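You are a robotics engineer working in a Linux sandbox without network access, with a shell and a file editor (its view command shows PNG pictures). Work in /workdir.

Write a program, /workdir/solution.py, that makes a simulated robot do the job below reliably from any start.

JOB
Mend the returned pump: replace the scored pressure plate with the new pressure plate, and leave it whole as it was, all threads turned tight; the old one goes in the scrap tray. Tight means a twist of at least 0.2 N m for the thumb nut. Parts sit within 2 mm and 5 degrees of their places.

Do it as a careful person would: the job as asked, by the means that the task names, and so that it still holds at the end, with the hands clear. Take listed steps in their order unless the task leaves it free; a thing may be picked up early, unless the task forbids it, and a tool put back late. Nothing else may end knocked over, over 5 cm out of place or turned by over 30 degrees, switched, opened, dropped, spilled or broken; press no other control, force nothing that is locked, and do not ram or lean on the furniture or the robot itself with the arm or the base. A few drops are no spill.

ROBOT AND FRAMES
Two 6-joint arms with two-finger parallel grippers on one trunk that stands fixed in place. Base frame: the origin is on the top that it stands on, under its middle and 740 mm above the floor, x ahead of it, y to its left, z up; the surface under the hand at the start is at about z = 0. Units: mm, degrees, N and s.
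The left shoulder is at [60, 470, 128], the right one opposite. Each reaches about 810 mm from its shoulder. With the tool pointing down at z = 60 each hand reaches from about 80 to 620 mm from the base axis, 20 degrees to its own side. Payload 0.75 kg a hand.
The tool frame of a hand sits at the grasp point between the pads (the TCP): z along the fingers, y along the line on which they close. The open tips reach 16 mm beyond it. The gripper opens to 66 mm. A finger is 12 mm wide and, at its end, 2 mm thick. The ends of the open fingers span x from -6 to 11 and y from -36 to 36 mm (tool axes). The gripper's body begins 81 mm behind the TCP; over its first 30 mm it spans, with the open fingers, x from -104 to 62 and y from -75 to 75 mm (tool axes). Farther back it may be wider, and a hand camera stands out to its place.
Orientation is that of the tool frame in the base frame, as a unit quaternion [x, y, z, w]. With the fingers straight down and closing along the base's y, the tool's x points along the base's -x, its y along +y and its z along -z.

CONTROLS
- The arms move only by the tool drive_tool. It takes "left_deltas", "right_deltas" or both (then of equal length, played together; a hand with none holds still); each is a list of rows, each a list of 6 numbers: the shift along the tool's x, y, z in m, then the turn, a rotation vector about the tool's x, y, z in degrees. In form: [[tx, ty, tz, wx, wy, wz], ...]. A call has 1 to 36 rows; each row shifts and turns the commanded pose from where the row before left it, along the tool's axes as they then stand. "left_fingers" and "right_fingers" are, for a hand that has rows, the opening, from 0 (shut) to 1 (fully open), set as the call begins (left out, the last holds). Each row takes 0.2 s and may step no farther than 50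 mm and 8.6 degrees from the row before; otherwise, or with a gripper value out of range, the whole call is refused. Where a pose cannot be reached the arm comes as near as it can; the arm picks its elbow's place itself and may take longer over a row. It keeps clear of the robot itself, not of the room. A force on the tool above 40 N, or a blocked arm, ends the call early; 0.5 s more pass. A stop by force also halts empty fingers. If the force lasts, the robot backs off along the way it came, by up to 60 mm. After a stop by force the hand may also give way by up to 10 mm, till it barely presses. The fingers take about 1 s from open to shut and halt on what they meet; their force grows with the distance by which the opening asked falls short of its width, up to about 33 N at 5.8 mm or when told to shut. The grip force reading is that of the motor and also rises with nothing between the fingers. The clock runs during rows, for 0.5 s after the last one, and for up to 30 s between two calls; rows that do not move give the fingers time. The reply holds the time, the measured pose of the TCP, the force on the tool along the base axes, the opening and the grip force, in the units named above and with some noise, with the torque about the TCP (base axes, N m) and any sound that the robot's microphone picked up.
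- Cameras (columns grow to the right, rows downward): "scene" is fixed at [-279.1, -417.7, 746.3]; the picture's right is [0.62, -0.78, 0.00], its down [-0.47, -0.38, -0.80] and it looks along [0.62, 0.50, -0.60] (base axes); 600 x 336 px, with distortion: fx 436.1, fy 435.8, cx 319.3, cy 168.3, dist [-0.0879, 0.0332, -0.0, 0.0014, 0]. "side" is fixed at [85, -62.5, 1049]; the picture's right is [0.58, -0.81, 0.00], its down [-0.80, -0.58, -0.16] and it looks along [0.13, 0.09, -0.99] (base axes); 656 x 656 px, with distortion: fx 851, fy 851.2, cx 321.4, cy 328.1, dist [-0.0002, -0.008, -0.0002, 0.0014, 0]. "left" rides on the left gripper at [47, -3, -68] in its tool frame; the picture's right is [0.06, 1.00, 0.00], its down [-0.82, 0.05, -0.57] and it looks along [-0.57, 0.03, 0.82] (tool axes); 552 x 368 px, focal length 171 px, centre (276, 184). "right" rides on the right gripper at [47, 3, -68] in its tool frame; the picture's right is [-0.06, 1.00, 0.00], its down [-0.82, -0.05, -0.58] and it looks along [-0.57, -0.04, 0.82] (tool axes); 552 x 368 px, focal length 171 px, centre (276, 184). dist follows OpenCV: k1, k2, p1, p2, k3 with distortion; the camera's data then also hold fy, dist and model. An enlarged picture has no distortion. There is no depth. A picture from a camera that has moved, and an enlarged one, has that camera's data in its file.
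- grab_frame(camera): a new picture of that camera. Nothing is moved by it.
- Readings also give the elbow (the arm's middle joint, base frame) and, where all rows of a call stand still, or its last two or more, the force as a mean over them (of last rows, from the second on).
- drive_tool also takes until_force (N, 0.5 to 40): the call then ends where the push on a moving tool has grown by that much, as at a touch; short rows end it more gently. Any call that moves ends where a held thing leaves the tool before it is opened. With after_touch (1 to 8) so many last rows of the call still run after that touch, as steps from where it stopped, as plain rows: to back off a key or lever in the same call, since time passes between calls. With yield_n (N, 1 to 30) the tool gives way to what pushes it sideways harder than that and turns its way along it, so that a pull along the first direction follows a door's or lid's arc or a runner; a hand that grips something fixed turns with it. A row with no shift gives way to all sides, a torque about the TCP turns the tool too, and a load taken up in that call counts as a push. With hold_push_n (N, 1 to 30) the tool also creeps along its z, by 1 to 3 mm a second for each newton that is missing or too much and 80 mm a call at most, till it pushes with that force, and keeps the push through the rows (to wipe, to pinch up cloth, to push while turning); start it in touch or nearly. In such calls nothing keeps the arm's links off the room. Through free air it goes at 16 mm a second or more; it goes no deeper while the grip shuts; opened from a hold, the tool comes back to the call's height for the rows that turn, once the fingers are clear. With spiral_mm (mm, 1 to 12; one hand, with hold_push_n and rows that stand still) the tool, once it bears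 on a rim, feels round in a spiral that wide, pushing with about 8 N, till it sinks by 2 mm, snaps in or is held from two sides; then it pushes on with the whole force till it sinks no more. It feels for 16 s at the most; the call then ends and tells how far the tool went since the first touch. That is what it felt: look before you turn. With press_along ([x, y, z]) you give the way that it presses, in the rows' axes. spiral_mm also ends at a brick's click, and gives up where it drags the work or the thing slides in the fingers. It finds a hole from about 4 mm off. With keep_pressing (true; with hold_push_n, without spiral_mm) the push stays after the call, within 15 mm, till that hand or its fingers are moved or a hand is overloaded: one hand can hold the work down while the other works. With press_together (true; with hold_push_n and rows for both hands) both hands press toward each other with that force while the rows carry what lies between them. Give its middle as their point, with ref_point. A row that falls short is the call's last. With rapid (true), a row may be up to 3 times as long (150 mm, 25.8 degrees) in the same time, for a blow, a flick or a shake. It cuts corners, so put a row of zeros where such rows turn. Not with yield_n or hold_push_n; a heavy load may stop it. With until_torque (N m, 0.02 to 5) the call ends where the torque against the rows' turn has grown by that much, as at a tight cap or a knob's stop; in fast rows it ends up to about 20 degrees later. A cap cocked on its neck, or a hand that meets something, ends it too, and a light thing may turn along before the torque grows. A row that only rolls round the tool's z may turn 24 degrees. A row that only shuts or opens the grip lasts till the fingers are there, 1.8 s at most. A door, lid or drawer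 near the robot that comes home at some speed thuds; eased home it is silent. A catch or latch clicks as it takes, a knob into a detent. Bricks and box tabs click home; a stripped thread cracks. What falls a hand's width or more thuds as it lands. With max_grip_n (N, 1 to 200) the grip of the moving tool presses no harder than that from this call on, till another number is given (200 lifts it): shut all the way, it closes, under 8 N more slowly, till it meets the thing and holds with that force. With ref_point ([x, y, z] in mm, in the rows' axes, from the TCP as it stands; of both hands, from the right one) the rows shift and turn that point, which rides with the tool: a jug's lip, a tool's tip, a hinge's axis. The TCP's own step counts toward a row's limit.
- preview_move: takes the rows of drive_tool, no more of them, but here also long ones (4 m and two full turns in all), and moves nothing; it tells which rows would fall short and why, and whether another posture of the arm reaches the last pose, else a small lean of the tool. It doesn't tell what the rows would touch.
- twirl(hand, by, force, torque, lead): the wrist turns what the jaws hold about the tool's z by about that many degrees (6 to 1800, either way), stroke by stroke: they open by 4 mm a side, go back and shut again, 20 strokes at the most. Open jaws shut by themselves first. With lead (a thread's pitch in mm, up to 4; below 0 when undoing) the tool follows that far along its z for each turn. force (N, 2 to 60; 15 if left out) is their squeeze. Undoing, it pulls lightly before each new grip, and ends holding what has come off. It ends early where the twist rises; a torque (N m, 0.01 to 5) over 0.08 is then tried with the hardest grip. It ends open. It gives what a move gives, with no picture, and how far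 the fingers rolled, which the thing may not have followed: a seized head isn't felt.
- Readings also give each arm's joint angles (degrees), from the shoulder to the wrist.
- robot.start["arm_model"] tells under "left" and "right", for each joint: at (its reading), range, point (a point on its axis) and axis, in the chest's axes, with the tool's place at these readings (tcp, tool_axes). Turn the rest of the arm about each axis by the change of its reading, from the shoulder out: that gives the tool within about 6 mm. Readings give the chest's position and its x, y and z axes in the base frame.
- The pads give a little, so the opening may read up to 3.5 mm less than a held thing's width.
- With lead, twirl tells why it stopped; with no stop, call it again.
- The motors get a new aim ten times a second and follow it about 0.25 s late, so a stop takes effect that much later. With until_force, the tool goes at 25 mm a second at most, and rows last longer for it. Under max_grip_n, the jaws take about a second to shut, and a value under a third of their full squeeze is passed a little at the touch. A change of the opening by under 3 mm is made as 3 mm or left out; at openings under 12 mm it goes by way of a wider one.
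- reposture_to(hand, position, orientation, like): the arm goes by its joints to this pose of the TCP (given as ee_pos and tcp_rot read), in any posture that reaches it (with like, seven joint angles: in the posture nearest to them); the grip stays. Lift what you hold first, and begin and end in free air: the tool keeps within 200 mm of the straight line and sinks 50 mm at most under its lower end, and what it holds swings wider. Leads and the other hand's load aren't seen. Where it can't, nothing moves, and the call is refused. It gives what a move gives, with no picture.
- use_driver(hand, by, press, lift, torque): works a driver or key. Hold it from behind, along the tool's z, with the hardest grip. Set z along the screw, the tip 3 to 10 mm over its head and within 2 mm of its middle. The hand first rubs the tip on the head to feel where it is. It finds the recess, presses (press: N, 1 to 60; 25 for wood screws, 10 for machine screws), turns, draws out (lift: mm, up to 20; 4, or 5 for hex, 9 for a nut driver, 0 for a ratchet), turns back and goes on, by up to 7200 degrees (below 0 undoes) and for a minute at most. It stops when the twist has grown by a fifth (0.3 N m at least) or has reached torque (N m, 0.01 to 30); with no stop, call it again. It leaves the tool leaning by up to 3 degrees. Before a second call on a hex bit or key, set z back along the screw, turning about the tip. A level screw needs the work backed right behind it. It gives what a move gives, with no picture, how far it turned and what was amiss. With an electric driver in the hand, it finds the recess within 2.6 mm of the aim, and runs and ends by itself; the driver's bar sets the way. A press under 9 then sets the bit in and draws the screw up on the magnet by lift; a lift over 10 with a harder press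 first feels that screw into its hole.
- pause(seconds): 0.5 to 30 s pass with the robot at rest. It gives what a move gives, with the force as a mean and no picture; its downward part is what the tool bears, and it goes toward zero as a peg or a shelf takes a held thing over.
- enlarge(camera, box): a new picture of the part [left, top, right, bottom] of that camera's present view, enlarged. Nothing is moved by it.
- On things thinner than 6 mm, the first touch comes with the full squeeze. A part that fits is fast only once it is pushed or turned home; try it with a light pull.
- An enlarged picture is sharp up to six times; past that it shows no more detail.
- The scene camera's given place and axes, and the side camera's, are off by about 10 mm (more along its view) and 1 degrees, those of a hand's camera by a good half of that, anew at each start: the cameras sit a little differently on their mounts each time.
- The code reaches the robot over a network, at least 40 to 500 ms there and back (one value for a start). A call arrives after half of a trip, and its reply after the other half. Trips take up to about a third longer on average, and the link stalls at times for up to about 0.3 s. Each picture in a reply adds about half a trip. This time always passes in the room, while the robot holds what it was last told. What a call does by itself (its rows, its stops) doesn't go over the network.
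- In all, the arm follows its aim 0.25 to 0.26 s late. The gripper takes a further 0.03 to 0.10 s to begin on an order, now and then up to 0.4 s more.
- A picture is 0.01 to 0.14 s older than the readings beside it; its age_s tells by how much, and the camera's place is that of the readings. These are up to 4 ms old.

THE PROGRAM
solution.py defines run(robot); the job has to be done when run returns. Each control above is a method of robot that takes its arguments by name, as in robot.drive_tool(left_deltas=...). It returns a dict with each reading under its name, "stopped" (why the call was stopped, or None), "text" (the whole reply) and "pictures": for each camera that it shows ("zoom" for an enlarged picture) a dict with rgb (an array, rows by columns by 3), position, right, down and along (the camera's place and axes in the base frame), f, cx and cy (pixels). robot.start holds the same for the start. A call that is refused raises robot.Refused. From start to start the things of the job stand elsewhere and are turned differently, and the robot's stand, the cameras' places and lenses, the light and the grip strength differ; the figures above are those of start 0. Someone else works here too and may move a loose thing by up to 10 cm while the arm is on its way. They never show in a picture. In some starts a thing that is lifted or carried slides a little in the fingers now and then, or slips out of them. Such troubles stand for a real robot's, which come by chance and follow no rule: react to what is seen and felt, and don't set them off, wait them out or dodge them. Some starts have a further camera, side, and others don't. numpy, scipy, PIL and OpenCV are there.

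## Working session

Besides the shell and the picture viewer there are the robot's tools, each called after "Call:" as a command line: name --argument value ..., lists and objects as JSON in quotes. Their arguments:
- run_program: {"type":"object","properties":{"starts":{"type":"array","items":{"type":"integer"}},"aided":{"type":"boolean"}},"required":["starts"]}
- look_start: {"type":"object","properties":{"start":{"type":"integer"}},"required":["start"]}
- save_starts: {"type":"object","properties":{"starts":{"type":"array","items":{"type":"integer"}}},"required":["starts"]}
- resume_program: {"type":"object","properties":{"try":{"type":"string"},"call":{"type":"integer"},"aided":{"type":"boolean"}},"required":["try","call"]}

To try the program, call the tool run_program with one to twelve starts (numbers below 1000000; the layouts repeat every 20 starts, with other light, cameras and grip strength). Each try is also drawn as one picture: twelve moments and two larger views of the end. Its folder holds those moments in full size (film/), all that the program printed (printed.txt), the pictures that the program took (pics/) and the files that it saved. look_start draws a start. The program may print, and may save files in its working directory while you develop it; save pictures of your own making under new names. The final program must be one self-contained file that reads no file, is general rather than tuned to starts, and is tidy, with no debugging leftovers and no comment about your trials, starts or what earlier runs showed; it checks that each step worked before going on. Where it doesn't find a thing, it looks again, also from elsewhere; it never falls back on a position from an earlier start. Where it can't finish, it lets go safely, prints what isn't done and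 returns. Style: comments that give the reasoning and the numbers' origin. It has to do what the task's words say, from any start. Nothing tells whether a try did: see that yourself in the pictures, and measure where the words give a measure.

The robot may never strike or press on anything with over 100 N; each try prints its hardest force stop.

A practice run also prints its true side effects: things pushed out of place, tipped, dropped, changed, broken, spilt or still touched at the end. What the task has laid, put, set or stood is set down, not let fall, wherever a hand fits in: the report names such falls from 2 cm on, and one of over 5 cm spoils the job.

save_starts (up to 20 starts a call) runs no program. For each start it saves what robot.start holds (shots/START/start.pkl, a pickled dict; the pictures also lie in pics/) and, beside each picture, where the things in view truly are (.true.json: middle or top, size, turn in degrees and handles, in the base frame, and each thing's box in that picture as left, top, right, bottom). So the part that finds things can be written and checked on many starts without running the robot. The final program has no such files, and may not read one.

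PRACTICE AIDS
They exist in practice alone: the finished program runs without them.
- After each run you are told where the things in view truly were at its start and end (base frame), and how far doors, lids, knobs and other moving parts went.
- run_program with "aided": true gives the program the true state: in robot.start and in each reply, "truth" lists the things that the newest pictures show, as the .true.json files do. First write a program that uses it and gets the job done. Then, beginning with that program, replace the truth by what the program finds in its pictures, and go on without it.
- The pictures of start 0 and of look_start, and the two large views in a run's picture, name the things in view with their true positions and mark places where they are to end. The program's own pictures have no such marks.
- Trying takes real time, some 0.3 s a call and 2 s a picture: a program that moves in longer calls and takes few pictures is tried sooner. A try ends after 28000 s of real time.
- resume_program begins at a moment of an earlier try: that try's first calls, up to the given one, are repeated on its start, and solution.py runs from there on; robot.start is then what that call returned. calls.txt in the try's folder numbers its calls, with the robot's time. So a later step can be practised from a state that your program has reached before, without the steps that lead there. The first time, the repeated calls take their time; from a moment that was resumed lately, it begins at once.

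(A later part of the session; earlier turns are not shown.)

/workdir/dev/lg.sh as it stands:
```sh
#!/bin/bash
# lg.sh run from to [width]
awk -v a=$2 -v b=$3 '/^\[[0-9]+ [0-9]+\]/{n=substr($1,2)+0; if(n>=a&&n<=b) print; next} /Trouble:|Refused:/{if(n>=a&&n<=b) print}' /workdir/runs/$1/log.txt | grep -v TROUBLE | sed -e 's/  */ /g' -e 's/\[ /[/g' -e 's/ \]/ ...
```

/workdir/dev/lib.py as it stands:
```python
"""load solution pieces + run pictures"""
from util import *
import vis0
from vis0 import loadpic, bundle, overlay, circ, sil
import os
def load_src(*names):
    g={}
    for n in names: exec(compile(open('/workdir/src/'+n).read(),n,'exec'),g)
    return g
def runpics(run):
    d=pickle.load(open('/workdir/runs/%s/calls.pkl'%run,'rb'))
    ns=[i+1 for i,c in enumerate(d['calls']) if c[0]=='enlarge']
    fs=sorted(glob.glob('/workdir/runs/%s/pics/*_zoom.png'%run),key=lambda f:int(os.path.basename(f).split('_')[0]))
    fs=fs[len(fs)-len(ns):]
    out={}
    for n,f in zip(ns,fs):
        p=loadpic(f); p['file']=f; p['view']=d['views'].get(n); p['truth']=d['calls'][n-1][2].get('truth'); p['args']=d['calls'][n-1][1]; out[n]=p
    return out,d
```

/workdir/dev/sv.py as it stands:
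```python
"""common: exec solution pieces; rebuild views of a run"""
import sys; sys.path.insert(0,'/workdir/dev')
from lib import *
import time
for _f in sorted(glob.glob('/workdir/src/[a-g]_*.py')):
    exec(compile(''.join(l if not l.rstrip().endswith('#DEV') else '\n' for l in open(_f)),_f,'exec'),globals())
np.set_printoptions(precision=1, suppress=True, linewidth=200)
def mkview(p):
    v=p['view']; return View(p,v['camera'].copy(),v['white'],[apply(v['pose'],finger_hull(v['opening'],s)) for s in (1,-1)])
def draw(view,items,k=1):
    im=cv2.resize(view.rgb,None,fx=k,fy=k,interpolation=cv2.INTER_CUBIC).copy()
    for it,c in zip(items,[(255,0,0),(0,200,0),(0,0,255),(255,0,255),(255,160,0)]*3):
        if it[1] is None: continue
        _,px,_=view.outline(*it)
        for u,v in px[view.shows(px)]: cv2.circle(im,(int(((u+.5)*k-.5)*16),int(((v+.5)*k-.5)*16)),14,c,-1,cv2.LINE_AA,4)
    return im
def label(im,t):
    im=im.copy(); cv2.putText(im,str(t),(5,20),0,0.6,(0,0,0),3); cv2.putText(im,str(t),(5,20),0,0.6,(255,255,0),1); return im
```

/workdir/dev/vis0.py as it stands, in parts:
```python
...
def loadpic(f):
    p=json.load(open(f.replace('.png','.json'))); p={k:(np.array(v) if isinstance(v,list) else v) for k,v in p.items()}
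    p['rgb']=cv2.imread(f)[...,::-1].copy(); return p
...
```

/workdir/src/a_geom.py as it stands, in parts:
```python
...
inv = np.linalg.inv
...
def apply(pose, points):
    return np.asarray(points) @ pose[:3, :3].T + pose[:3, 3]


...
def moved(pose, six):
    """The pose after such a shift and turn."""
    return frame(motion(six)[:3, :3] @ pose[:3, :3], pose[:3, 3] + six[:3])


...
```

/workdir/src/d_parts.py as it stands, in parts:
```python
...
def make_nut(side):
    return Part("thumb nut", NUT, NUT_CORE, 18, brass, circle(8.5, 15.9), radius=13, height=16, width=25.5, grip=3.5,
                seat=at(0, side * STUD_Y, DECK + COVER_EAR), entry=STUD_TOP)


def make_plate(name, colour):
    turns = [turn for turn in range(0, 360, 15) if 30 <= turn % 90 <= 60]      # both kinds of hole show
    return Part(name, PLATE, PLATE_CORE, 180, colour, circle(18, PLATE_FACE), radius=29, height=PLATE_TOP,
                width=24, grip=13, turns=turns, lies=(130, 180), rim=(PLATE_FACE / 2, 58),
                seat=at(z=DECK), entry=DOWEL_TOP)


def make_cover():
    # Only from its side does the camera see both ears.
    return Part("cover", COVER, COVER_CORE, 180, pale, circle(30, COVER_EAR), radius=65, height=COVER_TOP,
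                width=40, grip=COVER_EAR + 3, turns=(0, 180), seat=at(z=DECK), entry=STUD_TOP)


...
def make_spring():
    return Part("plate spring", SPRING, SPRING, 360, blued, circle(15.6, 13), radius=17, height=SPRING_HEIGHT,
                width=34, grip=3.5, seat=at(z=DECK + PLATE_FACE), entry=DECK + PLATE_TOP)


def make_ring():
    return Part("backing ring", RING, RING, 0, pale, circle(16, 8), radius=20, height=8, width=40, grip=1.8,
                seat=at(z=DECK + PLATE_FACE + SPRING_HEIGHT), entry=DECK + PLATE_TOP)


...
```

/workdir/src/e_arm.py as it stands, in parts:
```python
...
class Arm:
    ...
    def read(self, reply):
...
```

View /workdir/dev/m1.png

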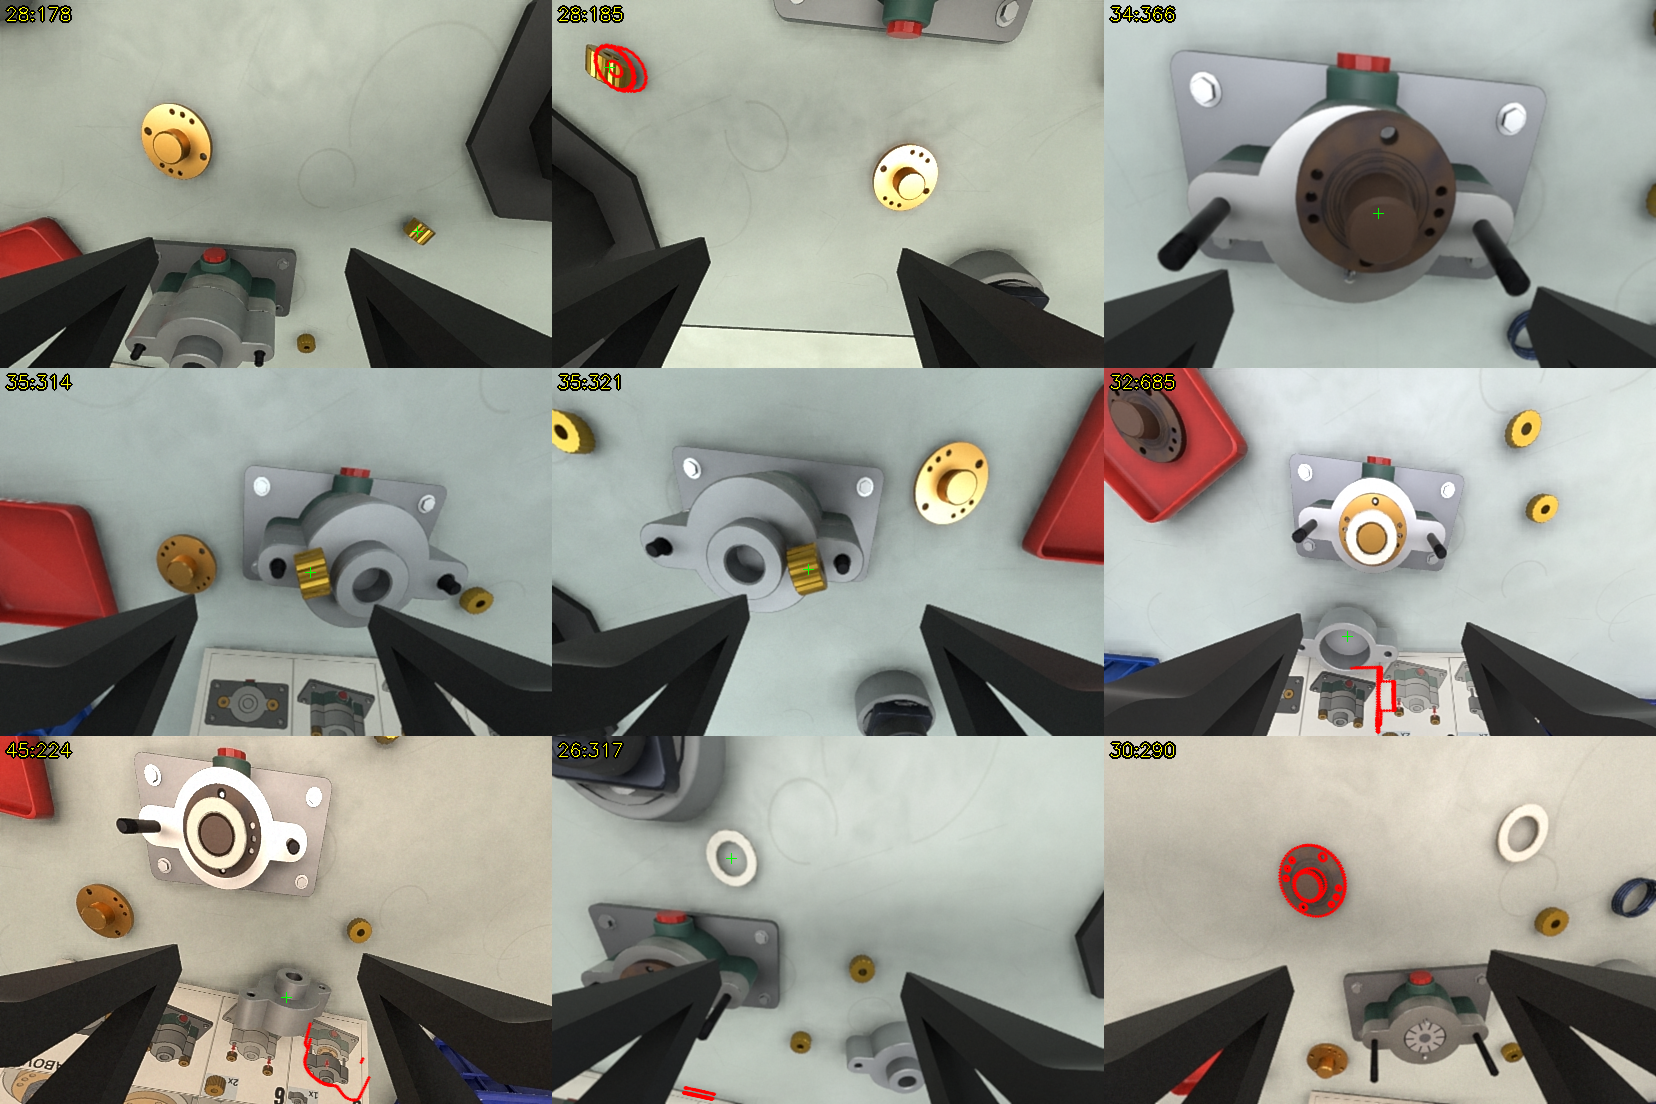

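```bash
cd /workdir/dev; ./lg.sh 016_start30 350 372 130 | grep -v '\[(' ; echo; ./lg.sh 016_start28 572 578 130 | grep -v '\[('; echo;  ./lg.sh 016_start26 328 350 130 | grep -v '\[(';  ./lg.sh 016_start26 524 535 130 | grep -v '\[('
```

```text
350 []
350 spot new plate 350 0 0 0 
350 travel right [230 -430 280.] 0 level 0
353 travel left [300 150 280.] 0 level 0
355 []
355 spot new plate 355 0 0 0 
356 travel left [160 150 280.] 0 level 0
358 []
358 spot new plate 358 0.22 [123.3 -62.7 -1.9] 1 T:[-4.1 -6 -19.9] z18 y64 t131
360 travel left [180 150 280.] -90 level 0
362 spot new plate 362 0.52 [127.1 -61.4 13.2] 134 T:[-0.3 -4.8 -4.8] z18 y64 t131
362 travel left [127.1 -61.4 287.2] -60 level 300
364 spot new plate 364 0.65 [128.5 -57.3 13.8] 130 T:[1 -0.6 -4.2] z18 y64 t131
365 travel left [158.1 -62.8 74.6] 169 level 300
368 check new plate 368 0.28 [-12.4 1.8 -1.3 -1.3 -0.1 1.1] T:[-11.3 1.2 -5.4] z18 y64 t131
369 travel left [117.1 -55.2 205.4] 0 level 300

572 spot thumb nut 572 0.62 [177.8 359.6 22.4] 91 T:[-1.6 -4.2 9.4] z13 y64 t90
572 travel left [177.8 359.6 120.4] 0 level 0
574 spot thumb nut 574 0.55 [177 364.3 16.8] 92 T:[-2.4 0.5 3.8] z13 y64 t90
575 travel left [206.8 349.6 54.1] -26 level 100
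577 check thumb nut 577 0 0 
<run_path>.Trouble: the fingers did not get round the thumb nut
577 Traceback (most recent call last):
<run_path>.Trouble: the fingers did not get round the thumb nut
577 real 1713.65 cpu 223.57

328 spot backing ring 328 0.68 [92 52.1 2.2] 4 T:[0 1.4 -1.8] z4 y108 t180
329 travel left [90.8 50.1 38.1] 9 level 300
332 check backing ring 332 0.8 [0.4 -1.1 2.2 -3 2 0.] T:[0.6 0.6 0.3] z4 y108 t180
333 settle 1.5 True 1 [1 0.6 -3.9] -> [0 0.6 -1.2 -1.3 1.1 -0.1]
335 check backing ring 335 0.77 [0.3 -0.1 0 -0.1 0 0.] T:[0.9 0.5 0.4] z4 y108 t180
339 >> drive_tool {} None ["left hand out of reach, approached as far as the arm can: row 1 (row 1: the arm would meet the robot's
340 >> drive_tool {} None ["left hand out of reach, approached as far as the arm can: row 1 (row 1: the arm would meet the robot's
341 >> drive_tool {} None ["left hand out of reach, approached as far as the arm can: row 1 (row 1: the arm would meet the robot's
342 >> drive_tool {} None ["left hand out of reach, approached as far as the arm can: row 1 (row 1: the arm would meet the robot's
343 >> drive_tool {} None ["left hand out of reach, approached as far as the arm can: row 1 (row 1: the arm would meet the robot's
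344 >> drive_tool {} None ["left hand out of reach, approached as far as the arm can: row 1 (row 1: the arm would meet the robot's
345 >> drive_tool {} None ["left hand out of reach, approached as far as the arm can: row 1 (row 1: the arm would meet the robot's
346 >> drive_tool {} None ["left hand out of reach, approached as far as the arm can: row 1 (row 1: the arm would meet the robot's
347 >> drive_tool {} None ["left hand out of reach, approached as far as the arm can: row 1 (row 1: the arm would meet the robot's
348 >> drive_tool {} None ["left hand out of reach, approached as far as the arm can: row 1 (row 1: the arm would meet the robot's
349 >> drive_tool {} None ["left hand out of reach, approached as far as the arm can: row 1 (row 1: the arm would meet the robot's
349 settle 0.7 False 14 [-0.3 0.7 -4.2] -> [-0.8 1.7 -3.8 0.5 0.3 -0.4]
527 settle 0.7 False 14 [-15.8 1.4 -12.9] -> [-14.6 -1.2 -7.4 -0.5 0.1 -1.7]
<run_path>.Trouble: the fingers did not get round the backing ring
531 travel left [92.5 51.4 40.5] 9 level 300
532 REFUSED drive_tool row 1 steps farther than a row can; nothing moved
Refused: row 1 steps farther than a row can; nothing moved
533 REFUSED drive_tool row 1 steps farther than a row can; nothing moved
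533 Traceback (most recent call last):
Refused: row 1 steps farther than a row can; nothing moved
Refused: row 1 steps farther than a row can; nothing moved
533 real 1255.65 cpu 69.52
```

```bash
cd /workdir/dev; cat > t_col.py <<'E'
from sv import *
import re,collections
parts={p.name:p for p in (make_nut(1),make_plate('scored plate',burnt),make_plate('new plate',brass),make_cover(),make_spring(),make_ring())}
idx={'scored plate':0,'plate spring':1,'backing ring':2,'cover':3,'new plate':6}
S=collections.defaultdict(list)
for r in sorted(glob.glob('/workdir/runs/01[346]*')):
    run=os.path.basename(r); d=pickle.load(open(r+'/calls.pkl','rb')); L=open(r+'/log.txt').read()
    ns=[i+1 for i,c in enumerate(d['calls']) if c[0]=='enlarge']
    fs=sorted(glob.glob(r+'/pics/*_zoom.png'),key=lambda f:int(os.path.basename(f).split('_')[0])); F=dict(zip(ns,fs[len(fs)-len(ns):]))
    for name,n,g in re.findall(r'check ([a-z ]+) (\d+) 0\.[5-9]\d* \[(.*?)\]',L):
        if name not in idx: continue
        n=int(n); V=d['views'][n]; p=loadpic(F[n]); pose=moved(V['parts'][idx[name]][0],np.array(g.split(),float)); part=parts[name]
        pts=part.face[:,:3].copy(); pts[:,2]=min(part.height/2,pts[0,2]/2 if 'plate' in name.split()[-1] else 99)
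        loc=apply(inv(V['camera'])@pose,pts); px=(loc[:,:2]/loc[:,2:]*p['f']+[p['cx'],p['cy']]).astype(int); px=px[(px>=0).all(1)&(px<[552,368]).all(1)]
        c=np.log((cv2.blur(p['rgb'],(3,3))[px[:,1],px[:,0]]+8.)/(V['white']+8)); t=(c.mean(1),c[:,0]-c[:,1],c[:,1]-c[:,2])
        S[name].append((part.colour(*t).mean(),run[1:3]+'_'+run[9:]+':%d'%n,np.median(t,axis=1).round(2).tolist()))
for k,v in S.items():
    v.sort(); M=np.array([x[2] for x in v]); print(k,len(v),'range',M.min(0).round(2).tolist(),M.max(0).round(2).tolist()); print('   ',[(round(float(a),2),b,c) for a,b,c in v[:4]])
E
python3 t_col.py
```

```text
cover 130 range [-0.8, -0.02, -0.06] [-0.1, 0.03, -0.02]
    [(0.67, '13_12:393', [-0.75, 0.01, -0.05]), (0.69, '13_14:153', [-0.66, 0.02, -0.04]), (0.69, '13_1:146', [-0.72, 0.02, -0.05]), (0.69, '14_22:177', [-0.66, 0.01, -0.04])]
backing ring 149 range [-0.48, 0.03, 0.02] [0.09, 0.06, 0.05]
    [(1.0, '13_10:176', [-0.07, 0.05, 0.02]), (1.0, '13_10:179', [-0.12, 0.05, 0.02]), (1.0, '13_10:385', [-0.15, 0.05, 0.03]), (1.0, '13_10:388', [-0.39, 0.05, 0.03])]
plate spring 147 range [-1.73, -0.17, -0.33] [-0.95, 0.21, 0.1]
    [(0.25, '16_32:520', [-1.18, 0.14, -0.02]), (0.28, '13_11:528', [-1.01, 0.15, -0.01]), (0.28, '13_3:363', [-1.2, 0.12, -0.01]), (0.28, '14_21:481', [-1.06, 0.18, 0.04])]
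scored plate 131 range [-1.6, 0.12, 0.01] [-0.68, 0.22, 0.09]
    [(0.72, '13_2:212', [-1.32, 0.12, 0.03]), (0.75, '13_7:227', [-1.19, 0.15, 0.05]), (0.78, '13_7:225', [-1.05, 0.15, 0.04]), (0.81, '13_7:269', [-0.88, 0.14, 0.02])]
new plate 93 range [-1.51, 0.28, 0.58] [-0.12, 0.38, 0.76]
    [(0.94, '13_10:310', [-1.42, 0.35, 0.73]), (0.97, '13_12:277', [-0.94, 0.34, 0.65]), (0.97, '14_31:320', [-1.41, 0.34, 0.73]), (1.0, '13_10:282', [-0.96, 0.35, 0.68])]
```

```bash
cd /workdir; ls; wc -l src/*.py; cat mk.sh; cat src/a_geom.py src/b_shapes.py
```

```text
__pycache__
dev
mk.sh
pics
runs
shots
solution.py
src
src_013
src_014
start0
   97 src/a_geom.py
  180 src/b_shapes.py
  186 src/c_vision.py
  182 src/d_parts.py
  303 src/e_arm.py
   61 src/f_bench.py
  644 src/g_job.py
   29 src/x_drop.py
   59 src/x_explore.py
   46 src/x_explore2.py
    1 src/x_survey.py
   65 src/z_dev.py
 1853 total
#!/bin/bash
# mk.sh final | mk.sh [extra dev files]
cd /workdir/src
if [ "$1" = final ]; then cat [a-g]_*.py | grep -v '#DEV$' > ../solution.py
else cat [a-g]_*.py "$@" z_dev.py > ../solution.py; fi
python3 -m py_compile ../solution.py
import copy
import dataclasses
import functools
import itertools

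import cv2
import numpy as np
from scipy import ndimage

inv = np.linalg.inv
norm = np.linalg.norm


class Trouble(Exception):
    """A step that did not work out."""


# ---------------------------------------------------------------- geometry
# Poses are 4 x 4 matrices; lengths are in mm and angles in degrees.

def frame(rotation, position):
    pose = np.eye(4)
    pose[:3, :3], pose[:3, 3] = rotation, position
    return pose


def motion(six):
    """The pose for a shift and a rotation vector."""
    return frame(cv2.Rodrigues(np.radians(np.asarray(six[3:6], float)))[0], six[:3])


def vector(pose):
    """The shift and the rotation vector of a pose."""
    r = pose[:3, :3]
    axis = np.array([r[2, 1] - r[1, 2], r[0, 2] - r[2, 0], r[1, 0] - r[0, 1]]) / 2
    angle = np.arctan2(norm(axis), (np.trace(r) - 1) / 2)
    turn = cv2.Rodrigues(r)[0].ravel() if angle > 3 else axis / np.sinc(angle / np.pi)
    return np.r_[pose[:3, 3], np.degrees(turn)]


def at(x=0.0, y=0.0, z=0.0, yaw=0.0):
    return motion([x, y, z, 0, 0, yaw])


def apply(pose, points):
    return np.asarray(points) @ pose[:3, :3].T + pose[:3, 3]


def gap(pose, goal):
    """Shift and turn, in world axes, that lead from one pose to another."""
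    return np.r_[goal[:3, 3] - pose[:3, 3], vector(goal @ inv(pose))[3:]]


def moved(pose, six):
    """The pose after such a shift and turn."""
    return frame(motion(six)[:3, :3] @ pose[:3, :3], pose[:3, 3] + six[:3])


def carried(pose, old, new):
    """A pose taken along with a round thing that went from old to new."""
    return new @ at(yaw=-yaw_of(inv(old) @ new)) @ inv(old) @ pose


def apart(pose, other):
    """The level distance between two poses."""
    return norm(pose[:2, 3] - other[:2, 3])


def yaw_of(pose):
    return np.degrees(np.arctan2(pose[1, 0], pose[0, 0]))


def tilt_of(pose):
    return np.degrees(np.arccos(np.clip(pose[2, 2], -1, 1)))


def heading_of(pose):
    """The direction in which a pose is tilted."""
    return np.degrees(np.arctan2(pose[1, 2], pose[0, 2]))


def leant(heading, tilt):
    return motion(np.r_[0, 0, 0, tilt * at(yaw=heading)[:3, 1]])


def wrap(angle, period=360):
    return (angle + period / 2) % period - period / 2


def nearest_rotation(columns):
    u, _, v = np.linalg.svd(np.array(columns, float).T)
    return u @ v


DOWN = frame(np.diag([-1.0, 1.0, -1.0]), (0, 0, 0))    # fingers down, closing along y


# ---------------------------------------------------------------- shapes
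# An edge is a list of samples, each a point and the edge's direction there.

def circle(radius, z, count=36, x=0.0, y=0.0, arc=(0, 360)):
    a = np.radians(arc[0] + (np.arange(count) + 0.5) / count * (arc[1] - arc[0]))
    return np.c_[x + radius * np.cos(a), y + radius * np.sin(a), np.full(count, z),
                 -np.sin(a), np.cos(a), np.zeros(count)]


def line(start, end, count):
    start, way = np.array(start, float), np.subtract(end, start)
    steps = (np.arange(count)[:, None] + 0.5) / count
    return np.c_[start + steps * way, np.tile(way / norm(way), (count, 1))]


class Shape:
    """What a camera sees of a thing.

    edges: sharp edges. barrels: upright cylinders (x, y, radius, bottom, top) whose
    flanks show as edges. solids: cylinders that hide what is behind them; a sixth
    number is the radius of a bore through one.
    """

    def __init__(self, edges, barrels=(), solids=()):
        self.edges, self.barrels, self.solids = np.vstack(edges), list(barrels), list(solids)

    def __add__(self, other):
        return Shape([self.edges, other.edges], self.barrels + other.barrels, self.solids + other.solids)

    def shifted(self, x=0.0, y=0.0, z=0.0):
        def shift(c):
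            return (c[0] + x, c[1] + y, c[2], c[3] + z, c[4] + z, *c[5:])
        return Shape([self.edges + [x, y, z, 0, 0, 0]], map(shift, self.barrels), map(shift, self.solids))

    def outline(self, eye):
        """The edge samples that show from the point eye."""
        found = [self.edges]
        for x, y, radius, bottom, top in self.barrels:
            bearing = np.arctan2(eye[1] - y, eye[0] - x)
            spread = np.arccos(min(radius / np.hypot(eye[0] - x, eye[1] - y), 1))
            # Seen nearly end on, a flank shrinks to a few pixels.
            for a in (bearing - spread, bearing + spread) if spread > 0.8 else ():
                foot = (x + radius * np.cos(a), y + radius * np.sin(a))
                found.append(line((*foot, bottom), (*foot, top), int((top - bottom) / 4) + 1))
        found = np.vstack(found)
        return found[~self.hides(found[:, :3], eye)]

    def hides(self, points, eye, margin=-0.25):
        """Which points lie behind the solids, each grown by margin."""
        ray = eye - points
        rise = np.where(abs(ray[:, 2]) < 1e-6, 1e-6, ray[:, 2])
        flat = ray[:, 0] + 1j * ray[:, 1]
        hidden = np.zeros(len(points), bool)
        for x, y, radius, bottom, top, *bore in self.solids:
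            ends = (np.array([[bottom + 0.25], [top - 0.25]]) - points[:, 2]) / rise
            enter, leave = np.maximum(ends.min(0), 0), np.minimum(ends.max(0), 1)
            start = points[:, 0] - x + 1j * (points[:, 1] - y)
            nearest = np.clip(-(start * flat.conj()).real / (abs(flat) ** 2 + 1e-9), enter, leave)
            hit = (leave > enter) & (abs(start + nearest * flat) < radius + margin)
            if bore:
                hit &= np.maximum(abs(start + enter * flat), abs(start + leave * flat)) > bore[0] - margin
            hidden |= hit
        return hidden


class Coil(Shape):
    """A spring of four turns with flattened ends. Its outline is that of its outermost wire."""

    def __init__(self, radius, wire, height):
        middle = circle(radius, 0, 288, arc=(0, 4 * 360))
        middle[:, 2] = np.interp(np.linspace(0, 4, len(middle)), (0.5, 3.5), (wire, height - wire))
        super().__init__([middle], [], [(0, 0, radius + wire, wire, height - wire, radius - wire)])
        self.wire = wire

    def outline(self, eye):
        middle = self.edges[:, :3] - eye
        ends = self.edges[np.r_[0:72, -72:0]]
        aside = np.cross(ends[:, 3:], ends[:, :3] - eye)
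        aside = np.c_[aside * self.wire / norm(aside, axis=1, keepdims=True), 0 * aside]
        flanks = np.vstack([ends + aside, ends - aside])
        rays = flanks[:, :3] - eye
        passing = (middle ** 2).sum(1) - (rays @ middle.T / norm(rays, axis=1, keepdims=True)) ** 2
        return flanks[passing.min(1) > 0.94 * self.wire ** 2]


# The sizes below were measured in enlarged pictures of the parts. The pump's frame has
# its origin on the bench under the shaft, the studs along y and the dowels along x.
STUD_Y, STUD_TOP = 52.0, 118.3
DECK, DOWEL_TOP = 66.0, 73.5            # plate and cover stand on the deck
COVER_EAR, COVER_TOP = 41.2, 61.2
PLATE_FACE, PLATE_TOP = 9.0, 30.4
SPRING_HEIGHT = 14.2


def casing(z, inset=0.0):
    """The outline of body and cover: a circle with an ear round each stud."""
    radius, ear = 39 - inset, 13.15 - inset
    a, y = np.degrees(np.arcsin(ear / radius)), np.sqrt(radius ** 2 - ear ** 2)
    return np.vstack([circle(radius, z, 30, arc=(a - 90, 90 - a)), circle(radius, z, 30, arc=(90 + a, 270 - a)),
                      circle(ear, z, 12, y=STUD_Y, arc=(0, 180)), circle(ear, z, 12, y=-STUD_Y, arc=(180, 360))]
                     + [line((i * ear, j * y, z), (i * ear, j * STUD_Y, z), 4) for i in (1, -1) for j in (1, -1)])


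def casing_shape(edges, bottom, top):
    ears = [(0, s * y, 13.15, bottom, top) for y in (STUD_Y, 46, 41, 36) for s in (1, -1)]
    round_part = [(0, 0, 39, bottom, top)]
    return Shape(edges, round_part + ears[:2], round_part + ears)


def rounded_box(a, b, corner, z):
    """A level rectangle of half sides a and b with round corners."""
    i, j = a - corner, b - corner
    return np.vstack([line((s * a, -j, z), (s * a, j, z), int(j / 2.5)) for s in (1, -1)]
                     + [line((-i, s * b, z), (i, s * b, z), int(i / 2.5)) for s in (1, -1)]
                     + [circle(corner, z, 4, x, y, (k * 90, k * 90 + 90))
                        for k, (x, y) in enumerate([(i, j), (-i, j), (-i, -j), (i, -j)])])


def knurl(outer, inner, z):
    """The zigzag rim of a thumb nut, which has 20 flutes."""
    corners = [apply(at(z=z, yaw=9 * k), (inner if k % 2 else outer, 0, 0)) for k in range(41)]
    return np.vstack([line(a, b, 2) for a, b in zip(corners, corners[1:])])


STUDS = [(0, s * STUD_Y, 3.85, DECK, STUD_TOP) for s in (1, -1)]
PORTS = [(s * 45, 0, 15, 15, 42) for s in (1, -1)]      # there is one, on either side
BODY = casing_shape([casing(47), casing(DECK)], 11, DECK) + Shape(
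    [rounded_box(47.5, 84.5, 7.8, 10.7)] + [circle(6.63, 11.7, 16, x, y) for x in (34, -34) for y in (70, -70)],
    STUDS, STUDS + PORTS)       # with the foot and its bolts' washers
COVER_BOSS = Shape([circle(20, COVER_EAR), circle(20, COVER_TOP - 1, 48), circle(19, COVER_TOP, 48),
                    circle(9.9, COVER_TOP - 1)], [(0, 0, 20, COVER_EAR, COVER_TOP - 1)],
                   [(0, 0, 38, 0, COVER_EAR), (0, 0, 20, COVER_EAR, COVER_TOP - 1)])
COVER_CORE = COVER_BOSS + Shape([circle(39, COVER_EAR - 1, 60), circle(38, COVER_EAR, 60)])
COVER = COVER_BOSS + casing_shape([casing(COVER_EAR - 1), casing(COVER_EAR, 1)] + [
    circle(4.36, COVER_EAR - 1.1, 24, y=y) for y in (STUD_Y, -STUD_Y)], 0, COVER_EAR - 1)
NUT_BORE = Shape([circle(4.31, 0.6, 30), circle(4.31, 15.4, 30)], [(0, 0, 12.9, 0.8, 15)], [(0, 0, 12.4, 0.8, 15.2)])
NUT_CORE = NUT_BORE + Shape([circle(12.6, 0.8), circle(12.6, 15), circle(11.9, 15.9)])
NUT = NUT_BORE + Shape([knurl(13, 12.23, 0.8), knurl(13, 12.23, 15), knurl(12.22, 11.5, 15.9)])
RING = Shape([circle(r, z, 48) for r, z in ((20, 0.8), (20, 7.2), (19.2, 8), (13.2, 8), (12.4, 7.2), (12.4, 0.8))],
             [], [(0, 0, 20, 0.8, 7.2, 12.4)])
SPRING = Coil(15.5, 1.42, SPRING_HEIGHT)
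PLATE_BODY = [(0, 0, 29, 0, PLATE_FACE), (0, 0, 12, PLATE_FACE, PLATE_TOP - 1.5)]
PLATE_CORE = Shape([circle(29, 0.3, 72), circle(29, PLATE_FACE, 72), circle(12, PLATE_FACE),
                    circle(12, PLATE_TOP - 1.5), circle(10.5, PLATE_TOP)],
                   PLATE_BODY, PLATE_BODY)
PLATE = PLATE_CORE + Shape([circle(radius, z, 16, *apply(at(yaw=angle + half), (23.55, 0, 0))[:2])
                            for radius, angle in ((2.97, 0), (1.92, 70), (1.92, 90), (1.92, 110))
                            for half in (0, 180) for z in (0, PLATE_FACE)])      # two dowel holes and six oil holes
TRAY_FLOOR, TRAY_RIM = 4.0, 28.0
TRAY = Shape([rounded_box(65, 60, 9, TRAY_RIM)])

TIP = 16.0      # the fingertips lie this far beyond the TCP


def finger_edges(opening):
    """The fingers' outline as their own camera sees it, in the tool frame."""
    found = []
    for s in (1, -1):
        near, far, heel, outer, back = [(x, s * (opening / 2 + y), z) for x, y, z in (
            (8.41, -0.12, TIP), (-1.61, -0.12, TIP + 0.08), (-22.1, 5.65, -40), (8.41, 1.43, TIP), (13.44, 13.24, -10))]
        found += [line(near, far, 14)[1:-1], line(far, heel, 40)[1:], line(outer, back, 24)[1:]]
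    return Shape(found)


def finger_hull(opening, side):
    """Corners of a convex body that holds one finger."""
    corners = np.array([(8.4, -0.1, TIP), (-1.6, -0.1, TIP), (8.4, 1.5, TIP), (-28, 7.3, -56),
                        (18, 24, -33), (-20, 42, -56), (19, 42, -45), (20, 7, -56)])
    return (corners + [0, opening / 2, 0]) * [1, side, 1]


@functools.lru_cache
def hand_points(opening):
    """Points all over the hand: fingers, rail, motor, camera and wrist."""
    fingers = [(x, side * (opening / 2 + y), z) for side in (1, -1) for xs, y, z in (
        ((-6, 11), 2, TIP), ((-12, 14), 13, -10), ((-20, 0, 18), 24, -33), ((-28, -5, 19), 42, -45)) for x in xs]
    blocks = [(x, y, z) for x0, x1, half, z in ((-45, 45, 77, -78), (-130, -45, 35, -78), (35, 75, 22, -52))
              for x in np.linspace(x0, x1, 7) for y in np.linspace(-half, half, int(half / 7))]
    wrist = [circle(radius, z, 16)[:, :3] for radius, z in ((75, -115), (50, -160), (50, -210))]
    return np.vstack([fingers, blocks] + wrist)
```

```bash
cd /workdir; cat src/c_vision.py
```

```text
# ---------------------------------------------------------------- seeing

MAX_SLIDE = 80      # pixels


def disc(size):
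    return cv2.getStructuringElement(cv2.MORPH_ELLIPSE, (size, size))


class View:
    """A picture without distortion, where its camera is thought to be, and the bodies that block it."""

    def __init__(self, picture, camera, white, bodies=()):
        self.rgb, self.f, self.camera = picture["rgb"], picture["f"], camera
        self.centre = np.array([picture["cx"], picture["cy"]]) - 0.5
        self.size = np.array(self.rgb.shape[1::-1])
        self.covered = np.zeros(self.rgb.shape[:2], np.uint8)
        for corners in bodies:
            self.cover(corners)
        self.white = white
        self.find_slopes()
        self.rough = np.hypot(*(norm(slope, axis=2) for slope in self.slopes_at(1.2))) > 3 + 1.5 * self.grain
        # Colours are log ratios against the pale bench, which takes out exposure and cast.
        red, green, blue = np.log((cv2.blur(self.rgb, (3, 3)) + 8.0) / (white + 8.0)).transpose(2, 0, 1)
        self.tints = (red + green + blue) / 3, red - green, green - blue

    def find_slopes(self):
        self.slopes = self.slopes_at(0.8)
        # Most of a picture is flat, so its median slope is the camera's grain.
        self.grain = max(0.6, float(np.median(norm(self.slopes[0][::4, ::4], axis=2))))
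        # For eight directions, how much each pixel looks like an edge across it (-1 to 1).
        du, dv = self.slopes_at(1.5)
        uu, vv, uv = (du * du).sum(2), (dv * dv).sum(2), (du * dv).sum(2)
        gain = (self.covered == 0) / (uu + vv + (3 + 1.3 * self.grain) ** 2)
        self.edge_maps = np.array([np.pad(((uu - vv) * np.cos(a) + 2 * uv * np.sin(a)) * gain, MAX_SLIDE)
                                   for a in np.arange(8) * np.pi / 4], np.float32)

    def blue_as_black(self):
        """The view with blued steel plain black: its highlights and the chinks in a coil would pass for edges."""
        view = copy.copy(self)
        grey = np.clip(self.rgb / self.white @ [300, 0, -165], 0, 255).astype(np.uint8)
        view.rgb = np.dstack([cv2.morphologyEx(grey, cv2.MORPH_OPEN, disc(5))] * 3)
        view.find_slopes()
        return view

    def without(self, bodies):
        """The view with some more convex bodies left out."""
        view = copy.copy(self)
        view.covered = self.covered.copy()
        for corners in bodies:
            if (apply(inv(self.camera), corners)[:, 2] > 5).all():
                view.cover(corners)
        view.find_slopes()
        return view

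    def slopes_at(self, blur):
        smooth = cv2.GaussianBlur(self.rgb.astype(np.float32), (0, 0), blur)
        return cv2.Scharr(smooth, -1, 1, 0) / 32, cv2.Scharr(smooth, -1, 0, 1) / 32

    def project(self, points):
        local = apply(inv(self.camera), points)
        return local[..., :2] / np.maximum(local[..., 2:], 1e-3) * self.f + self.centre

    def ground(self, pixels, z):
        """Where the rays through some pixels meet the level z."""
        flat = (pixels - self.centre) / self.f
        rays = flat @ self.camera[:3, :2].T + self.camera[:3, 2]
        return self.camera[:3, 3] + rays * abs((z - self.camera[2, 3]) / (rays[..., 2:] + 1e-9))

    def scale(self, point):
        """Pixels per mm at a point."""
        return self.f / max(apply(inv(self.camera), point)[2], 30)

    def cover(self, points):
        """Leave out the part of the picture that a convex body takes up."""
        hull = cv2.convexHull(np.clip(self.project(points), -2e4, 2e4).astype(np.int32))
        cv2.fillConvexPoly(self.covered, hull, 1)
        cv2.polylines(self.covered, [hull], True, 1, 9)

    def sample(self, image, pixels):
        index = np.clip(pixels + 0.5, 0, self.size - 1).astype(int)
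        return image[index[..., 1], index[..., 0]]

    def shows(self, pixels):
        return ((pixels > 3) & (pixels < self.size - 4)).all(-1) & (self.sample(self.covered, pixels) == 0)

    def outline(self, shape, pose, others=()):
        """A shape's edge samples that nothing hides: own points, pixels, and normals in the picture."""
        eye = self.camera[:3, 3]
        edges = shape.outline(apply(inv(pose), eye))
        for other, place in others:
            edges = edges[~other.hides(apply(inv(place) @ pose, edges[:, :3]), apply(inv(place), eye), 0.8)]
        pixels = self.project(apply(pose, edges[:, :3]))
        along = self.project(apply(pose, edges[:, :3] + 0.01 * edges[:, 3:])) - pixels
        along /= norm(along, axis=1, keepdims=True) + 1e-12
        return edges[:, :3], pixels, along[:, ::-1] * [1, -1]

    def edges_near(self, pixels, normals, reach):
        """Offsets and weights of the picture's edges that cross each normal within reach pixels."""
        steps = np.arange(-np.ceil(reach) - 0.5, np.ceil(reach) + 0.6, 0.5)
        along = normals[:, ::-1] * [-1, 1]
        places = (pixels[:, None] + steps[:, None] * normals[:, None]).astype(np.float32)
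        du, dv = (sum(cv2.remap(slope, places + np.float32(side * along[:, None]), None, cv2.INTER_CUBIC)
                      for side in (-0.8, 0.8)) / 2 for slope in self.slopes)
        across, askew = (norm(du * d[:, None, :1] + dv * d[:, None, 1:], axis=2) for d in (normals, along))
        before, here, after = across[:, :-2], across[:, 1:-1], across[:, 2:]
        peak = (here > before) & (here >= after) & (here > 2.5 * self.grain) & (askew[:, 1:-1] < 0.7 * here)
        offsets = steps[1:-1] + peak * 0.25 * (before - after) / np.minimum(before - 2 * here + after, -1e-6)
        return offsets, peak * here / (here + 5 * self.grain)


def camera_of(picture):
    return frame(nearest_rotation([picture["right"], picture["down"], picture["along"]]), picture["position"])


def fit(sights, pose, spread, others=(), reaches=(6, 4, 2.5, 1.5), pivot=None):
    """Move a pose until its shape's edges lie on the pictures' edges.

    sights: pairs of view and shape. spread: how far the pose may be off, as shift and
    turn in the frame pivot (the pose itself if left out); 0 holds that freedom fast.
    reaches: search widths in pixels, coarse to fine. Gives the pose and the share of
    the visible outline that was found in the pictures.
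    """
    pivot = pose if pivot is None else pivot
    own, spread = inv(pivot) @ pose, np.asarray(spread, float)
    free = np.nonzero(spread)[0]
    change, share = np.zeros(6), 0.0
    for reach in reaches:
        samples = []
        for view, shape in sights:
            points, pixels, normals = view.outline(shape, pivot @ motion(change) @ own, others)
            keep = view.shows(pixels)
            if keep.any():
                samples.append((view, points[keep], pixels[keep], normals[keep]))
        if sum(len(s[1]) for s in samples) < 12:
            return pose, 0.0
        offsets, weights = (np.vstack(part) for part in zip(*[v.edges_near(p, n, reach) for v, _, p, n in samples]))

        def shifts(six):
            now = pivot @ motion(six) @ own
            return np.concatenate([((v.project(apply(now, x)) - p) * n).sum(1) for v, x, p, n in samples])

        slope = np.array([shifts(change + 0.01 * np.eye(6)[k]) / 0.01 for k in free]).T
        step, rows = np.zeros(len(free)), np.arange(len(slope))
        for width in reach * np.array([0.6, 0.45, 0.35, 0.3]):
            misses = offsets - (slope @ step)[:, None]
            pull = weights / (1 + (misses / width) ** 2)
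            best = pull.argmax(1)
            # Neighbouring samples err together, so each counts as good to 1 px only.
            weighted = slope.T * pull[rows, best] / max(1.0, width ** 2)
            step += np.linalg.solve(weighted @ slope + np.diag(spread[free] ** -2),
                                    weighted @ misses[rows, best] - (change[free] + step) / spread[free] ** 2)
        change[free] += step
        misses = offsets - (slope @ step)[:, None]
        share = float(((weights > 0) * np.exp(-0.5 * (misses / 0.7) ** 2)).max(1).mean())
    return pivot @ motion(change) @ own, share


def slide(view, shape, pose, reach, others=()):
    """Slide a shape level, by up to reach mm, to where it fits the picture best."""
    points, pixels, normals = view.outline(shape, pose, others)
    keep = ((pixels > 0) & (pixels < view.size - 1)).all(1)
    if keep.sum() < 12:
        return pose, -1.0
    middle = apply(pose, points[keep].mean(0))
    reach = min(int(reach * view.scale(middle)), MAX_SLIDE)
    span = 2 * reach + 1
    directions = np.round(np.arctan2(normals[keep, 1], normals[keep, 0]) * 8 / np.pi).astype(int) % 8
    score = np.zeros((span, span), np.float32)
    for (u, v), k in zip(np.round(pixels[keep]).astype(int) + MAX_SLIDE - reach, directions):
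        score += view.edge_maps[k, v:v + span, u:u + span]
    shift = np.array(np.unravel_index(score.argmax(), score.shape))[::-1] - reach
    return at(*(view.ground(view.project(middle) + shift, middle[2]) - middle)) @ pose, float(score.max() / len(keep))


def best_of(results):
    return max(results, key=lambda result: result[1], default=(None, 0.0))


def leading(results, count, spacing=0.0):
    """The poses with the best scores, no two of them nearer than spacing."""
    kept = []
    for pose, _ in sorted(results, key=lambda result: -result[1]):
        if len(kept) < count and all(norm(pose[:3, 3] - other[:3, 3]) >= spacing for other in kept):
            kept.append(pose)
    return kept
```

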